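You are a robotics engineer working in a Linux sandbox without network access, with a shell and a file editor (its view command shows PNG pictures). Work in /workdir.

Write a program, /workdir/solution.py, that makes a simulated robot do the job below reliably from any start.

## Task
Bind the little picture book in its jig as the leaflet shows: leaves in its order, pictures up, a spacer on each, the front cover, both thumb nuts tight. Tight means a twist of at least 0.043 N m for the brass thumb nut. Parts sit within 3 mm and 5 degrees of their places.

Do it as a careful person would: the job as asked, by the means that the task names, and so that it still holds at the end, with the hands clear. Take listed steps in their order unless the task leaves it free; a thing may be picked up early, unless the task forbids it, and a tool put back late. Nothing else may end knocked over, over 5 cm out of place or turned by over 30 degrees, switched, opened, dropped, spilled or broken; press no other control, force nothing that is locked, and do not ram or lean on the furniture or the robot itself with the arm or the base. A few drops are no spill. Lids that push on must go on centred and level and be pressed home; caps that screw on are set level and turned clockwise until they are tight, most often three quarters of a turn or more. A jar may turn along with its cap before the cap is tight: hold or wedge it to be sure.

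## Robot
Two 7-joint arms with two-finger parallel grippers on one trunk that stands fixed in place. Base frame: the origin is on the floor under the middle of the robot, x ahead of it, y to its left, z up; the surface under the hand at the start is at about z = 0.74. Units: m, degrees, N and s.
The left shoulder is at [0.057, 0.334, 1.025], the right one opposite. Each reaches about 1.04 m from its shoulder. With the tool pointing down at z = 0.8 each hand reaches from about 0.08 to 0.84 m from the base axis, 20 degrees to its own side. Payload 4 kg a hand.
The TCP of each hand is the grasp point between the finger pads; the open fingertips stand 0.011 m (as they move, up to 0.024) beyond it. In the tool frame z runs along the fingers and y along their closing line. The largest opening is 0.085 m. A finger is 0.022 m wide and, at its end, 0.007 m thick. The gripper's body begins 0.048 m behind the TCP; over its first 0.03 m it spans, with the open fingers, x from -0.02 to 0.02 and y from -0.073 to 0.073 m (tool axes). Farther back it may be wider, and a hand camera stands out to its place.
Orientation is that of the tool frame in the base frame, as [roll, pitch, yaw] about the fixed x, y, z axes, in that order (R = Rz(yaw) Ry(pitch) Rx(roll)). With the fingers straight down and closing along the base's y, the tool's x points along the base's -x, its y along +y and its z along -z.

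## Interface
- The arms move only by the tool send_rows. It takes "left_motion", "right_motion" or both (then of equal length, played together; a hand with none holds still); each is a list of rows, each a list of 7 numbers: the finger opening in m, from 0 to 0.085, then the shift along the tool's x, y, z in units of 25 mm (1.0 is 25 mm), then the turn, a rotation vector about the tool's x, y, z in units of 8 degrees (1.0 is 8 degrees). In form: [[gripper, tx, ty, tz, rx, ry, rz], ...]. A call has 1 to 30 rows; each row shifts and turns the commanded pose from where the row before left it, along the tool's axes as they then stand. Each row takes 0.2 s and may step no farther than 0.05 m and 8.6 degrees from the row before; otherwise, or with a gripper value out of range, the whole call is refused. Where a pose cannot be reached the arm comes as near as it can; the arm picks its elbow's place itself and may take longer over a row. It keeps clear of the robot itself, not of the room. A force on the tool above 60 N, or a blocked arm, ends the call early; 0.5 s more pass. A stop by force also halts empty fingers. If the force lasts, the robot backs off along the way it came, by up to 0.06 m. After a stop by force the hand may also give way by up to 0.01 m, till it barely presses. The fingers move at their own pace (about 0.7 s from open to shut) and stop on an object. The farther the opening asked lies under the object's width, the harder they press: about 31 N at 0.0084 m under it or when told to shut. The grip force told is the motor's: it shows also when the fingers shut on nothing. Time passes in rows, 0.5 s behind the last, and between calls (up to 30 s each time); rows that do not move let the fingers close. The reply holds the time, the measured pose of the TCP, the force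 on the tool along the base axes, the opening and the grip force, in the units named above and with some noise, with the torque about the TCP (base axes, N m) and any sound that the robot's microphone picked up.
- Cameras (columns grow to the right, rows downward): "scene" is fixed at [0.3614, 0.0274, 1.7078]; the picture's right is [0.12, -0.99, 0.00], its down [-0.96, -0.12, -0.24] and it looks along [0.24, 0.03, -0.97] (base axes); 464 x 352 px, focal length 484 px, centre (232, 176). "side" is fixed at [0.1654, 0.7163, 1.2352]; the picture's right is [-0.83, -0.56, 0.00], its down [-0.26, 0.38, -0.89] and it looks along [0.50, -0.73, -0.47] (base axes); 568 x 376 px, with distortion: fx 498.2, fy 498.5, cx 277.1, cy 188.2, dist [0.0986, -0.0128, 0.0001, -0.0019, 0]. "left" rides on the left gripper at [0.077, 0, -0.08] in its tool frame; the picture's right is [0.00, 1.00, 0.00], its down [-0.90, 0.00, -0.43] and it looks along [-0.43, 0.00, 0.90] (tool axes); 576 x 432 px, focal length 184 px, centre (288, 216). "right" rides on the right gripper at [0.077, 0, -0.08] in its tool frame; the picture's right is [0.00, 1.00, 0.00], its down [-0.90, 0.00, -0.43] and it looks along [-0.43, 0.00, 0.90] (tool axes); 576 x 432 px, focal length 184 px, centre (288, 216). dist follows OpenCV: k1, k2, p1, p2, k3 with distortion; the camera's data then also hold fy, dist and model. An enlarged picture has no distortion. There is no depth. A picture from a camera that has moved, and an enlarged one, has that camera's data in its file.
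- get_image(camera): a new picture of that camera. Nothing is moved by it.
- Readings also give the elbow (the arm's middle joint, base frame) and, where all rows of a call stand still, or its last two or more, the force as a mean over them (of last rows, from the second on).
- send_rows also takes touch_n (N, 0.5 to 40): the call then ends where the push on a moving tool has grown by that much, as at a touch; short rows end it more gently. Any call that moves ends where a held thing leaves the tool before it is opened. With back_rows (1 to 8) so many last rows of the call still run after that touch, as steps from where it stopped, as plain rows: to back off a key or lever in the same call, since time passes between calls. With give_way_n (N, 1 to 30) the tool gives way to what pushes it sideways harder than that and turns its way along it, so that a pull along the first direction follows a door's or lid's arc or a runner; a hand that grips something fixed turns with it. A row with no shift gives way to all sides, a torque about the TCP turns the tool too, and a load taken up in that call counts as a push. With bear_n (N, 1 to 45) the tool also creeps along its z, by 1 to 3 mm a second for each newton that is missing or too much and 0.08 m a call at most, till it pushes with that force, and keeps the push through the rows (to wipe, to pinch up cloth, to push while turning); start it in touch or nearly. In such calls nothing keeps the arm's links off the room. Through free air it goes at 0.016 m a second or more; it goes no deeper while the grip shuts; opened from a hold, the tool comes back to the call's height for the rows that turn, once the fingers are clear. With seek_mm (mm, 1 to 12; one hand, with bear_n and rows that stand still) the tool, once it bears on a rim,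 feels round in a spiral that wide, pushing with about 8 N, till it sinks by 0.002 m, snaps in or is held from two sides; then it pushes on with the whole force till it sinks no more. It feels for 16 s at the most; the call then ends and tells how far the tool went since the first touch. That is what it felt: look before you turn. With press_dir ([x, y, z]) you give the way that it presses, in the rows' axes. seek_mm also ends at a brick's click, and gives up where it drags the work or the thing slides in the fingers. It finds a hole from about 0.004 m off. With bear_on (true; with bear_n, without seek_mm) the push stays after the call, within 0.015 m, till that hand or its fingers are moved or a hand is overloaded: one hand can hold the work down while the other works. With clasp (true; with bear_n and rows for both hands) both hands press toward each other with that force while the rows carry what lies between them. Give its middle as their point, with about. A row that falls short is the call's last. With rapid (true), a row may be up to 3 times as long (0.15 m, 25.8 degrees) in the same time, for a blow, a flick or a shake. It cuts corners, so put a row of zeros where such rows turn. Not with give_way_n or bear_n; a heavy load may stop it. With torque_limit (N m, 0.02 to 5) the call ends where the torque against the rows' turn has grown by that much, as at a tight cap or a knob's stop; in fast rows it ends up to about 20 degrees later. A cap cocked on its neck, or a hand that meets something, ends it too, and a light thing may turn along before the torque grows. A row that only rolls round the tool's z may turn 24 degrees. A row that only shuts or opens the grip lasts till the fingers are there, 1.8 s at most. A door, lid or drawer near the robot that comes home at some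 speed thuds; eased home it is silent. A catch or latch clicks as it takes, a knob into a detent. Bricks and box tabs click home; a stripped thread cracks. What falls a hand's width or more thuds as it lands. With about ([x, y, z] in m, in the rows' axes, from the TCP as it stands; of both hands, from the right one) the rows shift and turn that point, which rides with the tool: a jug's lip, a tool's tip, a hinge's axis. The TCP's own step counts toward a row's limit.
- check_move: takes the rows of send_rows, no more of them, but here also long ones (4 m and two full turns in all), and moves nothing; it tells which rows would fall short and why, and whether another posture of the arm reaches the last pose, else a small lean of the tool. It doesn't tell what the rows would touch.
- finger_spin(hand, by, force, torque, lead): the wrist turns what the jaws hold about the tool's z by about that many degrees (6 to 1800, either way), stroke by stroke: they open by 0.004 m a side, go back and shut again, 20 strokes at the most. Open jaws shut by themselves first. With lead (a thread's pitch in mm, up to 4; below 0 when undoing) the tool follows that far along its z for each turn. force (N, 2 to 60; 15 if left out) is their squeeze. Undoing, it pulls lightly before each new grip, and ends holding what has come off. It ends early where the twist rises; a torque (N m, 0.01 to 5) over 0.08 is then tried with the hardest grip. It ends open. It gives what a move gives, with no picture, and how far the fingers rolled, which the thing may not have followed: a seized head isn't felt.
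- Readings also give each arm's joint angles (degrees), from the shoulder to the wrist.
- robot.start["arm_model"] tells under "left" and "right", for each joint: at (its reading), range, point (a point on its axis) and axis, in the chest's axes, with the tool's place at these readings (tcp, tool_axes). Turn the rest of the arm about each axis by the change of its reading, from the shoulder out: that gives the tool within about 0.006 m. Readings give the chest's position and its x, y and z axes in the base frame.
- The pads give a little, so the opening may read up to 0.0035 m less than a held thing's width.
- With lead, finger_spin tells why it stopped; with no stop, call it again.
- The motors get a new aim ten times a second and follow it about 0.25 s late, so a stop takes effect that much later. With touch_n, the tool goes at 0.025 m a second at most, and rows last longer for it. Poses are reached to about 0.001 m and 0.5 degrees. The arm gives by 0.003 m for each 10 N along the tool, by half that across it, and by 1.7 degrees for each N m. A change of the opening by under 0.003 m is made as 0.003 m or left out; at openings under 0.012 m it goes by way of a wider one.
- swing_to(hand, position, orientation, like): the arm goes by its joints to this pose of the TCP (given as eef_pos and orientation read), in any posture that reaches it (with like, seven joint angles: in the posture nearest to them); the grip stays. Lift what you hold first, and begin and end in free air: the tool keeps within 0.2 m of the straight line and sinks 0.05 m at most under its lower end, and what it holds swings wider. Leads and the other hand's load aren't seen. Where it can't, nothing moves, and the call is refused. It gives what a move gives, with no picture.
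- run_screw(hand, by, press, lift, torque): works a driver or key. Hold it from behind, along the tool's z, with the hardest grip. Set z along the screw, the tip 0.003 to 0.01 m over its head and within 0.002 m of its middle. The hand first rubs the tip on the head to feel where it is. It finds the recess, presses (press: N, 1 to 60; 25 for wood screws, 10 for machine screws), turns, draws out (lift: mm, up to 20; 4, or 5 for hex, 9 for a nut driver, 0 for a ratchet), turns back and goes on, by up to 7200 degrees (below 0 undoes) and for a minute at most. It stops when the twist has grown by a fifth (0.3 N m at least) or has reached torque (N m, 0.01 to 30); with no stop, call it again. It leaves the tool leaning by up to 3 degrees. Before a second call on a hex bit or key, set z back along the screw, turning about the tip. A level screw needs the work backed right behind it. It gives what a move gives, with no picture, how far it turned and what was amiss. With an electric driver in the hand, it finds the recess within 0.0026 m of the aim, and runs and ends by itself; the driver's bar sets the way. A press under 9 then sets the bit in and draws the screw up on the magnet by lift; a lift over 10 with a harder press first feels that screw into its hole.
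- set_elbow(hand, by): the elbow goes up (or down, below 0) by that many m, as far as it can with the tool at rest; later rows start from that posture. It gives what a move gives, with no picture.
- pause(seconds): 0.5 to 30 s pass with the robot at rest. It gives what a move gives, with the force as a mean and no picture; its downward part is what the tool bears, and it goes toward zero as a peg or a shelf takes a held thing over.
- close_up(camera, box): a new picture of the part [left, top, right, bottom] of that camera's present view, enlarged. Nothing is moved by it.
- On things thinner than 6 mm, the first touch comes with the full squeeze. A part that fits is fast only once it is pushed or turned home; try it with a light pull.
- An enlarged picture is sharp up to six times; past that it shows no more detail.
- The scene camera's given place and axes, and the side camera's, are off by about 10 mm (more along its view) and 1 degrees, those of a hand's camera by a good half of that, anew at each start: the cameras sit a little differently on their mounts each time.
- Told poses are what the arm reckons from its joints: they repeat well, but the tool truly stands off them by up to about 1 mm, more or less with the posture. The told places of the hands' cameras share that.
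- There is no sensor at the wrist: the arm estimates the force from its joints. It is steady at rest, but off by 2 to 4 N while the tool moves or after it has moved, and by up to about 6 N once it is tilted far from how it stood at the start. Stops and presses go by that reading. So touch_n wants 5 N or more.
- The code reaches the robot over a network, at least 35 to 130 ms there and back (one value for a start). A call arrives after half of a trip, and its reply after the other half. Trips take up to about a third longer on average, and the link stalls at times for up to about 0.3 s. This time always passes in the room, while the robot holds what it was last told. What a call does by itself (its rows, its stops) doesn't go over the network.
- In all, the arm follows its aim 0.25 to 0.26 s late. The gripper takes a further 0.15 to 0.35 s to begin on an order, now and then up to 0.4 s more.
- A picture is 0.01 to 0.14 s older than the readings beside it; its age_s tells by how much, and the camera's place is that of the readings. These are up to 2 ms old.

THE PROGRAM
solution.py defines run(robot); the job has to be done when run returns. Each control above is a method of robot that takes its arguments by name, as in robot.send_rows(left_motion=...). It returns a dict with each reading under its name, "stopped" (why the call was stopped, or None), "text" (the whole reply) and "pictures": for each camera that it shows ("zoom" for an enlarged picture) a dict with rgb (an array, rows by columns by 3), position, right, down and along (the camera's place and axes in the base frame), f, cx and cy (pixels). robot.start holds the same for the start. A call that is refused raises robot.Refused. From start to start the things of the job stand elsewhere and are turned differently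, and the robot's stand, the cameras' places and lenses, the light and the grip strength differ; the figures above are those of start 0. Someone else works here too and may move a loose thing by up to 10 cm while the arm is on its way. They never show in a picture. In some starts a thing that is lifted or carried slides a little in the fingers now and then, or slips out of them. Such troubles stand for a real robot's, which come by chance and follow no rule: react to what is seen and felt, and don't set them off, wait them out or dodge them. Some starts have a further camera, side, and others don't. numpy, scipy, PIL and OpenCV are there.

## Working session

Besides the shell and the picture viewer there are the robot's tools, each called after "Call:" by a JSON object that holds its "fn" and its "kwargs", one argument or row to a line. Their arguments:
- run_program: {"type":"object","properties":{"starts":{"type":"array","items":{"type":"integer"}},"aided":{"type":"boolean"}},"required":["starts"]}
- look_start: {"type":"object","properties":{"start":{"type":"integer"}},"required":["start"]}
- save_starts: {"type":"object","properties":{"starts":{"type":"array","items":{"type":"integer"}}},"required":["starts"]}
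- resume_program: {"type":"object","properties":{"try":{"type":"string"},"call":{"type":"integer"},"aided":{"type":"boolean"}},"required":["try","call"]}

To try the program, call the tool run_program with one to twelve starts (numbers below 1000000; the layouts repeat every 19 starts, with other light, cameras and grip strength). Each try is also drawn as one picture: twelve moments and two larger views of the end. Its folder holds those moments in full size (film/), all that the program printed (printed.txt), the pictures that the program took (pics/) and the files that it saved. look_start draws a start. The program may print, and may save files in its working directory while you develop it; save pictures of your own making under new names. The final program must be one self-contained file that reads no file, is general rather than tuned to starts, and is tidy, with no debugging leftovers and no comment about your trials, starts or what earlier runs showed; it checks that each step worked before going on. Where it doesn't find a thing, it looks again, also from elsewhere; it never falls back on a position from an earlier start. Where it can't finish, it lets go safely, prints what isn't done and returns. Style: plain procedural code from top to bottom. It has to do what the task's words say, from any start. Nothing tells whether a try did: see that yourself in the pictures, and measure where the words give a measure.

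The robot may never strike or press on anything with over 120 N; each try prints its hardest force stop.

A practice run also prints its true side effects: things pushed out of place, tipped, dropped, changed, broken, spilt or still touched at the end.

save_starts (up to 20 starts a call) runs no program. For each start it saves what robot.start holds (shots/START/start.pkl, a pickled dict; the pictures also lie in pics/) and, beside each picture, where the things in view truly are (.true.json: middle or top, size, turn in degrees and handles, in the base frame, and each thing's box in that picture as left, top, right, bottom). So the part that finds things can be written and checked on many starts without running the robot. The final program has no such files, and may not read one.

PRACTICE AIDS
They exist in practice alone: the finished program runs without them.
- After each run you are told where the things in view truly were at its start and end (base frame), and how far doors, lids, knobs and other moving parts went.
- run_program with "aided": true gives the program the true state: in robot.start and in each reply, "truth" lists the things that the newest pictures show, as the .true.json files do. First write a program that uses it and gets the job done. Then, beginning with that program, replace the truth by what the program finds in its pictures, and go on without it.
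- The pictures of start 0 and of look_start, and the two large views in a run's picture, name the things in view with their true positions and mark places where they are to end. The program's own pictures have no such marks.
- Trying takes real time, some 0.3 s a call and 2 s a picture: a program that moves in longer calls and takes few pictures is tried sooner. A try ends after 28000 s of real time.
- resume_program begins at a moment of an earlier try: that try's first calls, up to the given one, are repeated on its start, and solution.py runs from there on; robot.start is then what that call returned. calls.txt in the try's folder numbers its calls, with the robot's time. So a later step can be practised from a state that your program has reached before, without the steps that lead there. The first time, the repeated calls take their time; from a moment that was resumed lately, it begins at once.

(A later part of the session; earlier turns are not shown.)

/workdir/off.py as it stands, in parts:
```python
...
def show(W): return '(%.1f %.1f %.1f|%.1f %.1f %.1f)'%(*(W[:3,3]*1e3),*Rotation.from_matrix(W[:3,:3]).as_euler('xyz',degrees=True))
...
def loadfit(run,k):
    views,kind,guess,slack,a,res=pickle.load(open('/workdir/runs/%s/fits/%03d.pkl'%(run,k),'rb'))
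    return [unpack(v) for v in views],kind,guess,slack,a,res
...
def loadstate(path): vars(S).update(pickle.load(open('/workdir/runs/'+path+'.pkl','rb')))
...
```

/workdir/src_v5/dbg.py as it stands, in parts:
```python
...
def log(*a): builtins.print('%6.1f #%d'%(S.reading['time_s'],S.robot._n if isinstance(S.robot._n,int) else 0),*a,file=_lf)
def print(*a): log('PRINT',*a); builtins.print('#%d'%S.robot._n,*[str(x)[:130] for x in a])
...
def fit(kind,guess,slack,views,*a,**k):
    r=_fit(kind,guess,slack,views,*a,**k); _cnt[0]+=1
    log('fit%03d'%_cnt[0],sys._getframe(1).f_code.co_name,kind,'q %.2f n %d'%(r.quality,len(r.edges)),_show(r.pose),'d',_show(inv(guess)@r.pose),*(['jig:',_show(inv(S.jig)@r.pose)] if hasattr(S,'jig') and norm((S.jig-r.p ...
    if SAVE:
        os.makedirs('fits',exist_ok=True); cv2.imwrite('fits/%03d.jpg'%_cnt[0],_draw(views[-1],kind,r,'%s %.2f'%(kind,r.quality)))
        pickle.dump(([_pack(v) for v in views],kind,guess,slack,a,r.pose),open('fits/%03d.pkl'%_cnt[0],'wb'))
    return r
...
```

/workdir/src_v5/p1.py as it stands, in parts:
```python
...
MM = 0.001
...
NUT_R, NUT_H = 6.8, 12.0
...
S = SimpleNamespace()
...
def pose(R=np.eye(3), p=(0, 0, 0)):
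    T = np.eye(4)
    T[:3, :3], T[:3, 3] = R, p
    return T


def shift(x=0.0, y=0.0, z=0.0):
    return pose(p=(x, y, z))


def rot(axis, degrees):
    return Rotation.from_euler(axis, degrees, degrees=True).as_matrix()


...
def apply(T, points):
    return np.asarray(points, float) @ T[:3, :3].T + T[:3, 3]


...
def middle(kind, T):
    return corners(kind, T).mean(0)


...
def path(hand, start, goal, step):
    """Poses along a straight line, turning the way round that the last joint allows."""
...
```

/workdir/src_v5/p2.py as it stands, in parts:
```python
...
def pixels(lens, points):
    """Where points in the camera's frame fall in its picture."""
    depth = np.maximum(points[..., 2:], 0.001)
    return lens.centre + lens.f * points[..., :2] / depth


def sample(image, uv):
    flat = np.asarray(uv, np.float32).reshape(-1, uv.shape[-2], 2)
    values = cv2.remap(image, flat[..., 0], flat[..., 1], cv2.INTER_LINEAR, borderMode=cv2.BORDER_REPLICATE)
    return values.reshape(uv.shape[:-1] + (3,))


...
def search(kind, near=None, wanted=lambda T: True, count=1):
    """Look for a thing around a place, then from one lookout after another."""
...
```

```bash
cd /workdir && cat > /tmp/t1.py <<'EOF'
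exec(open('/workdir/off.py').read())
for run,st in (('035_start43','s10'),('035_start47','s9'),('035_start52','s9'),('035_start41','s9'),('035_start44','s9'),('035_start53','s9'),('035_start55','s9')):
    loadstate(run+'/s0'); print(run,'jig',show(S.jig),'hl',S.hand_length)
    for k in S.known: print('   ',k,[show(T) for T in S.known[k]])
EOF
python3 /tmp/t1.py; python3 - <<'EOF'
import json,glob
for s in (0,3,7,10,15):
    f=glob.glob('/workdir/shots/%d/pics/*scene*.true.json'%s)
    if f:
        d=json.load(open(f[0])); d=d if isinstance(d,list) else d.get('things',d)
        print(s,[(x['name'][:14],x.get('centre') or x.get('top'),x.get('size')) for x in d if any(w in x['name'] for w in('pen','tape','nut','jig','leaflet'))])
EOF
```

```text
035_start43 jig (611.0 37.3 762.1|0.0 0.0 89.8) hl 0.3095002100160838
    blue ['(488.5 146.7 753.8|0.1 0.2 176.1)']
    pink ['(553.4 -247.1 753.0|-0.2 0.3 176.6)']
    green ['(499.2 306.7 753.9|0.2 0.2 176.1)']
    yellow ['(493.8 226.7 753.8|0.2 0.2 176.2)']
    cover ['(558.3 -167.1 752.7|-0.3 0.4 176.6)']
    spacer ['(492.9 -53.9 754.4|0.0 0.0 111.2)', '(477.0 -12.8 754.1|0.0 0.1 111.2)', '(461.0 28.3 753.6|0.0 0.2 111.3)', '(508.9 -95.0 754.0|-0.0 -0.0 111.2)']
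    nut ['(487.6 -179.8 738.0|0.0 -0.0 -0.0)', '(489.7 -268.2 738.2|0.0 0.0 -0.0)']
035_start47 jig (609.4 37.9 761.7|0.0 0.0 89.9) hl 0.3095005492725336
    blue ['(451.2 135.0 753.6|0.2 0.2 -177.6)']
    pink ['(544.8 -267.9 752.7|-0.4 0.2 179.5)']
    green ['(444.4 295.1 753.9|0.3 0.2 -177.6)']
    yellow ['(447.8 215.2 753.7|0.3 0.2 -177.6)']
    cover ['(545.5 -187.7 752.5|-0.5 0.3 179.5)']
    spacer ['(490.6 -69.0 754.2|0.0 -0.0 91.3)', '(489.6 -25.0 754.2|0.0 0.1 91.4)', '(488.6 19.1 753.9|0.0 0.1 91.3)', '(487.6 63.3 753.5|0.0 0.2 91.4)']
    nut ['(464.0 -150.1 738.0|0.0 -0.0 -0.0)']
035_start52 jig (610.2 36.9 761.5|0.0 0.0 89.9) hl 0.30950016155084636
    blue ['(470.2 133.7 752.9|0.3 0.2 179.5)']
    pink ['(557.1 -238.4 753.4|-0.3 0.1 -167.0)']
    green ['(471.4 294.2 752.7|0.4 0.1 179.5)']
    yellow ['(470.9 214.0 752.7|0.4 0.1 179.6)']
    cover ['(539.3 -160.5 752.7|-0.4 0.2 -167.0)']
    spacer ['(505.1 -26.7 753.6|0.0 0.1 99.3)', '(512.2 -70.1 754.0|-0.0 0.0 99.3)', '(498.0 16.8 753.4|0.0 0.1 99.3)', '(490.8 60.4 753.0|0.0 0.3 99.3)']
    nut ['(460.0 -163.7 737.9|0.0 -0.0 -0.0)', '(501.0 -258.3 738.1|0.0 -0.0 -0.0)']
035_start41 jig (659.1 -11.7 761.3|0.0 0.0 90.2) hl 0.30950064620287954
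    blue ['(594.5 63.7 752.2|-0.2 0.2 -170.5)']
    pink ['(673.2 -275.5 751.0|-0.0 -0.1 145.8)']
    green ['(567.8 222.6 752.6|-0.1 0.2 -170.5)']
    yellow ['(581.1 143.1 752.6|-0.1 0.2 -170.5)']
    cover ['(716.6 -207.5 753.3|-0.2 0.2 145.9)']
    spacer ['(524.2 -9.7 753.8|-0.0 0.0 83.2)', '(519.0 -53.5 753.4|-0.0 0.1 83.3)', '(513.9 -97.4 752.8|-0.1 0.0 83.4)', '(508.7 -141.2 752.7|-0.1 -0.2 83.4)']
    nut ['(602.6 -259.0 738.0|0.0 0.0 -0.0)', '(538.7 -205.4 738.1|0.0 0.0 0.0)']
035_start44 jig (609.6 86.6 761.5|0.0 0.0 90.0) hl 0.3095000646203487
    blue ['(562.0 180.9 753.0|0.1 0.2 178.0)']
    pink ['(549.8 -199.3 752.7|-0.1 0.2 -177.3)']
    green ['(567.3 341.1 753.2|0.3 0.2 178.1)']
    yellow ['(564.7 261.1 753.1|0.2 0.2 178.1)']
    cover ['(546.2 -119.1 752.5|-0.1 0.2 -177.4)']
    spacer ['(477.8 -58.7 753.9|-0.0 -0.0 97.3)', '(472.2 -15.1 753.7|0.0 0.1 97.3)', '(466.6 28.7 753.4|0.1 0.2 97.3)', '(461.0 72.5 753.1|0.0 0.2 97.3)']
    nut ['(424.2 -156.2 737.7|0.0 -0.0 -0.0)']
035_start53 jig (760.2 -12.8 762.6|0.0 0.0 89.7) hl 0.30950027463638863
    blue ['(632.7 95.2 753.8|-0.0 0.1 168.5)']
    pink ['(707.7 -294.4 751.4|0.1 -0.0 -170.7)']
    green ['(664.7 252.8 753.9|0.1 0.0 168.4)']
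    yellow ['(648.9 174.4 753.5|0.0 0.1 168.4)']
    cover ['(687.9 -207.5 762.1|2.2 -2.1 -171.6)']
    spacer ['(650.8 -2.1 754.6|0.2 -0.0 91.7)', '(651.6 -46.2 755.6|0.3 0.0 91.6)', '(656.4 -91.1 748.9|-0.2 0.0 91.8)', '(658.2 -136.3 747.7|-0.4 -0.1 92.2)']
    nut ['(637.1 -243.3 738.1|0.0 0.0 -0.0)', '(591.5 -130.9 737.7|0.0 0.0 0.0)']
035_start55 jig (610.7 37.4 762.1|0.0 0.0 89.8) hl 0.30950027463638863
    blue ['(515.3 142.7 753.5|0.2 0.2 166.6)']
    pink ['(549.7 -220.7 753.7|-0.0 0.2 174.5)']
    green ['(552.4 298.6 753.4|0.4 0.2 166.6)']
    yellow ['(533.9 220.7 753.5|0.2 0.2 166.6)']
    cover ['(557.6 -141.0 752.8|-0.1 0.4 174.6)']
    spacer ['(505.1 11.7 753.7|0.0 0.1 75.5)', '(494.0 -30.9 754.1|-0.0 0.1 75.5)', '(482.9 -73.5 754.2|-0.0 -0.0 75.4)', '(516.2 54.7 753.1|0.1 0.2 75.5)']
    nut ['(440.1 -186.6 738.1|0.0 -0.0 -0.0)', '(491.2 -168.8 737.8|0.0 -0.0 -0.0)']
0 [('brass thumb nu', [0.553, -0.082, 0.746], [0.014, 0.013, 0.012]), ('brass thumb nu', [0.483, -0.136, 0.746], [0.014, 0.013, 0.012]), ('blue pen barre', [0.518, -0.373, 0.794], [0.016, 0.018, 0.098]), ('red pen barrel', [0.56, -0.373, 0.794], [0.016, 0.018, 0.098]), ('blue tape gun', [0.479, 0.539, 0.769], [0.307, 0.125, 0.058]), ('purple pen bar', [0.602, -0.373, 0.794], [0.016, 0.018, 0.098])]
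3 [('brass thumb nu', [0.603, -0.26, 0.746], [0.014, 0.013, 0.012]), ('brass thumb nu', [0.539, -0.206, 0.746], [0.014, 0.013, 0.012]), ('blue pen barre', [0.518, -0.473, 0.794], [0.016, 0.018, 0.098]), ('red pen barrel', [0.56, -0.473, 0.794], [0.016, 0.018, 0.098]), ('red pen refill', [0.518, -0.519, 0.806], [0.006, 0.006, 0.123]), ('purple pen bar', [0.602, -0.473, 0.794], [0.016, 0.018, 0.098]), ('black pen refi', [0.56, -0.519, 0.806], [0.006, 0.006, 0.123])]
7 [('brass thumb nu', [0.449, -0.218, 0.746], [0.014, 0.013, 0.012]), ('brass thumb nu', [0.505, -0.288, 0.746], [0.014, 0.013, 0.012]), ('binding jig', [0.61, -0.06, 0.751], [0.152, 0.09, 0.021]), ('red pen barrel', [0.51, -0.473, 0.794], [0.016, 0.018, 0.098])]
10 [('brass thumb nu', [0.556, -0.116, 0.746], [0.014, 0.013, 0.012]), ('brass thumb nu', [0.572, -0.169, 0.746], [0.014, 0.013, 0.012]), ('blue pen barre', [0.568, -0.473, 0.794], [0.016, 0.018, 0.098]), ('red pen barrel', [0.61, -0.473, 0.794], [0.016, 0.018, 0.098])]
15 [('brass thumb nu', [0.592, -0.13, 0.746], [0.014, 0.013, 0.012]), ('brass thumb nu', [0.638, -0.241, 0.746], [0.014, 0.013, 0.012]), ('blue pen barre', [0.618, -0.473, 0.794], [0.016, 0.018, 0.098]), ('red pen barrel', [0.66, -0.473, 0.794], [0.016, 0.018, 0.098]), ('blue tape gun', [0.579, 0.439, 0.769], [0.307, 0.125, 0.058]), ('red pen refill', [0.618, -0.519, 0.806], [0.006, 0.006, 0.123])]
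```

```bash
cd /workdir && cat > /tmp/t2.py <<'EOF'
exec(open('/workdir/off.py').read())
import re
def prof(view,end):
    a=np.arange(24)*np.pi/12; ring=np.stack([np.cos(a),np.sin(a),0*a],1)
    rs=np.arange(0.5,5.6,0.5)
    c=sample(view.image,pixels(view,apply(inv(view.camera)@end,rs[:,None,None]*ring*MM)))
    eye=(inv(end)@view.camera)[:3,3]
    L=np.log(6+c.mean(-1))
    return -eye[2]/norm(eye),np.median(L,1),L[:9].std()
flip=pose(rot('x',180),(0,0,NUT_H*MM))
def multi(views,T):
    c=middle('nut',T); res=[]
    for R in [np.eye(3)]+[rot('yz',(90,y)) for y in range(0,180,30)]:
        g=pose(R,c)@shift(z=-.006)
        res.append(fit('nut',g,(8,8,8,20 if R[2,2]<.5 else .1,.1,.1),views,(4,2.5,1.5,.8,.6)))
    return max(res,key=lambda r:r.quality)
for run,k in (('035_start43',585),('035_start52',424),('035_start52',267),('035_start41',295)):
    views,kind,g,sl,a,T=loadfit(run,k); r=multi(views,T); print(run,k,show(r.pose),'%.2f'%r.quality)
    for v in views:
        for e in (r.pose,r.pose@flip):
            c,p,s=prof(v,e)
            if c>.1: print('    %.2f'%c,p-p[-2],'%.2f'%s)
print('upright')
out=[]
for d in sorted(glob.glob('runs/0[23]*')):
    if not os.path.exists(d+'/log.txt'): continue
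    for l in open(d+'/log.txt'):
        m=re.search(r'fit(\d+) (pick_nut|examine) nut q (0.[89]|1)',l)
        if m:
            try: views,kind,g,sl,a,T=loadfit(d[5:],int(m[1]))
            except Exception as e: continue
            c,p,s=prof(views[-1],T@flip); out.append((np.ptp(p[:9]),d,m[1],m[2],c,p-p[-2],s))
out.sort(key=lambda o:-o[0]); print(len(out))
for o in out[:8]: print(o)
EOF
python3 /tmp/t2.py
```

```text
035_start43 585 (538.0 -162.4 746.8|2.7 90.0 115.0) 0.77
    0.27 [-0.5  -0.37 -0.33 -0.26 -0.19 -0.1  -0.06 -0.04 -0.04  0.    0.01] 0.50
    0.24 [ 0.   -0.   -0.   -0.   -0.01 -0.   -0.   -0.   -0.    0.   -0.  ] 0.02
035_start52 424 (551.5 -62.8 746.7|35.0 90.0 123.8) 0.81
    0.22 [-0.21 -0.21 -0.2  -0.18 -0.14 -0.1  -0.06 -0.04 -0.03  0.    0.02] 0.32
    0.22 [0.01 0.01 0.01 0.02 0.02 0.02 0.01 0.02 0.02 0.   0.01] 0.02
035_start52 267 (551.6 -70.8 741.1|-0.0 0.0 -0.0) 0.74
    1.00 [-0.07 -0.11 -0.16 -0.25 -0.56 -1.04 -0.33  0.01 -0.01  0.    0.  ] 0.37
    0.95 [-1.19 -1.26 -1.33 -1.33 -1.27 -1.06 -0.42 -0.02  0.    0.    0.  ] 0.58
    0.94 [-0.9  -0.9  -0.93 -0.9  -0.73 -0.68 -0.46 -0.04 -0.01  0.    0.  ] 0.43
035_start41 295 (605.1 -87.8 740.2|-0.0 -0.0 -0.0) 0.88
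    0.99 [ 0.15  0.14  0.14  0.13  0.1   0.09  0.06  0.04  0.02  0.   -0.02] 0.14
    0.95 [ 0.04  0.04  0.04  0.04  0.04  0.03  0.03  0.03  0.01  0.   -0.01] 0.03
    0.94 [ 0.14  0.11  0.12  0.1   0.09  0.07  0.06  0.04  0.03  0.   -0.02] 0.14
upright
99
(np.float32(1.3355894), 'runs/035_start52', '266', 'examine', np.float64(0.9512272995593342), array([-0.95, -1.19, -1.33, -1.33, -1.29, -1.24, -0.47, -0.01,  0.  ,  0.  , -0.  ], dtype=float32), np.float32(0.57263666))
(np.float32(1.0107188), 'runs/035_start52', '265', 'examine', np.float64(0.9969293197966647), array([-0.07, -0.12, -0.17, -0.25, -0.51, -1.  , -0.21,  0.01, -0.  ,  0.  ,  0.01], dtype=float32), np.float32(0.3673819))
(np.float32(0.34491324), 'runs/028_start34', '001', 'pick_nut', np.float64(0.9491127553102489), array([-0.39, -0.34, -0.29, -0.26, -0.24, -0.16, -0.14, -0.15, -0.05,  0.  ,  0.1 ], dtype=float32), np.float32(0.16509596))
(np.float32(0.343585), 'runs/031_start34', '005', 'pick_nut', np.float64(0.949634289004593), array([-0.33, -0.36, -0.33, -0.28, -0.25, -0.19, -0.13, -0.06, -0.02,  0.  ,  0.06], dtype=float32), np.float32(0.17755823))
(np.float32(0.27608156), 'runs/035_start43', '501', 'examine', np.float64(0.9947589580096897), array([0.29, 0.28, 0.26, 0.22, 0.17, 0.13, 0.08, 0.05, 0.01, 0.  , 0.01], dtype=float32), np.float32(0.17191572))
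(np.float32(0.24789047), 'runs/035_start43', '520', 'examine', np.float64(0.9939454685367669), array([0.28, 0.27, 0.26, 0.23, 0.2 , 0.16, 0.11, 0.08, 0.03, 0.  , 0.01], dtype=float32), np.float32(0.16856602))
(np.float32(0.2313695), 'runs/034_start32', '494', 'pick_nut', np.float64(0.8721153838442238), array([-0.23, -0.18, -0.18, -0.18, -0.16, -0.11, -0.07, -0.03, -0.  ,  0.  ,  0.02], dtype=float32), np.float32(0.137909))
(np.float32(0.22821999), 'runs/030_start34', '012', 'pick_nut', np.float64(0.9486895612680799), array([-0.27, -0.25, -0.21, -0.21, -0.18, -0.11, -0.08, -0.07, -0.04,  0.  ,  0.12], dtype=float32), np.float32(0.2086199))
```

```bash
cd /workdir && sed -i 's/return -eye\[2\]\/norm(eye),np.median(L,1),L\[:9\].std()/return -eye[2]\/norm(eye),np.median(L,1),np.diff(L[:9:2],2,axis=0).std()/; s/out.append((np.ptp(p\[:9\]),d,m\[1\],m\[2\],c,p-p\[-2\],s))/out.append((round(float(s),3),d,m[1],m[2]))/' /tmp/t2.py && python3 /tmp/t2.py | cut -c1-130
```

```text
035_start43 585 (538.0 -162.4 746.8|2.7 90.0 115.0) 0.77
    0.27 [-0.5  -0.37 -0.33 -0.26 -0.19 -0.1  -0.06 -0.04 -0.04  0.    0.01] 0.30
    0.24 [ 0.   -0.   -0.   -0.   -0.01 -0.   -0.   -0.   -0.    0.   -0.  ] 0.02
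035_start52 424 (551.5 -62.8 746.7|35.0 90.0 123.8) 0.81
    0.22 [-0.21 -0.21 -0.2  -0.18 -0.14 -0.1  -0.06 -0.04 -0.03  0.    0.02] 0.24
    0.22 [0.01 0.01 0.01 0.02 0.02 0.02 0.01 0.02 0.02 0.   0.01] 0.03
035_start52 267 (551.6 -70.8 741.1|-0.0 0.0 -0.0) 0.74
    1.00 [-0.07 -0.11 -0.16 -0.25 -0.56 -1.04 -0.33  0.01 -0.01  0.    0.  ] 0.64
    0.95 [-1.19 -1.26 -1.33 -1.33 -1.27 -1.06 -0.42 -0.02  0.    0.    0.  ] 0.83
    0.94 [-0.9  -0.9  -0.93 -0.9  -0.73 -0.68 -0.46 -0.04 -0.01  0.    0.  ] 0.68
035_start41 295 (605.1 -87.8 740.2|-0.0 -0.0 -0.0) 0.88
    0.99 [ 0.15  0.14  0.14  0.13  0.1   0.09  0.06  0.04  0.02  0.   -0.02] 0.03
    0.95 [ 0.04  0.04  0.04  0.04  0.04  0.03  0.03  0.03  0.01  0.   -0.01] 0.01
    0.94 [ 0.14  0.11  0.12  0.1   0.09  0.07  0.06  0.04  0.03  0.   -0.02] 0.02
upright
99
(0.655, 'runs/035_start52', '266', 'examine')
(0.525, 'runs/035_start52', '265', 'examine')
(0.147, 'runs/030_start34', '012', 'pick_nut')
(0.133, 'runs/035_start53', '374', 'pick_nut')
(0.112, 'runs/032_start34', '017', 'pick_nut')
(0.11, 'runs/028_start34', '001', 'pick_nut')
(0.108, 'runs/031_start34', '005', 'pick_nut')
(0.102, 'runs/030_start34', '044', 'pick_nut')
```

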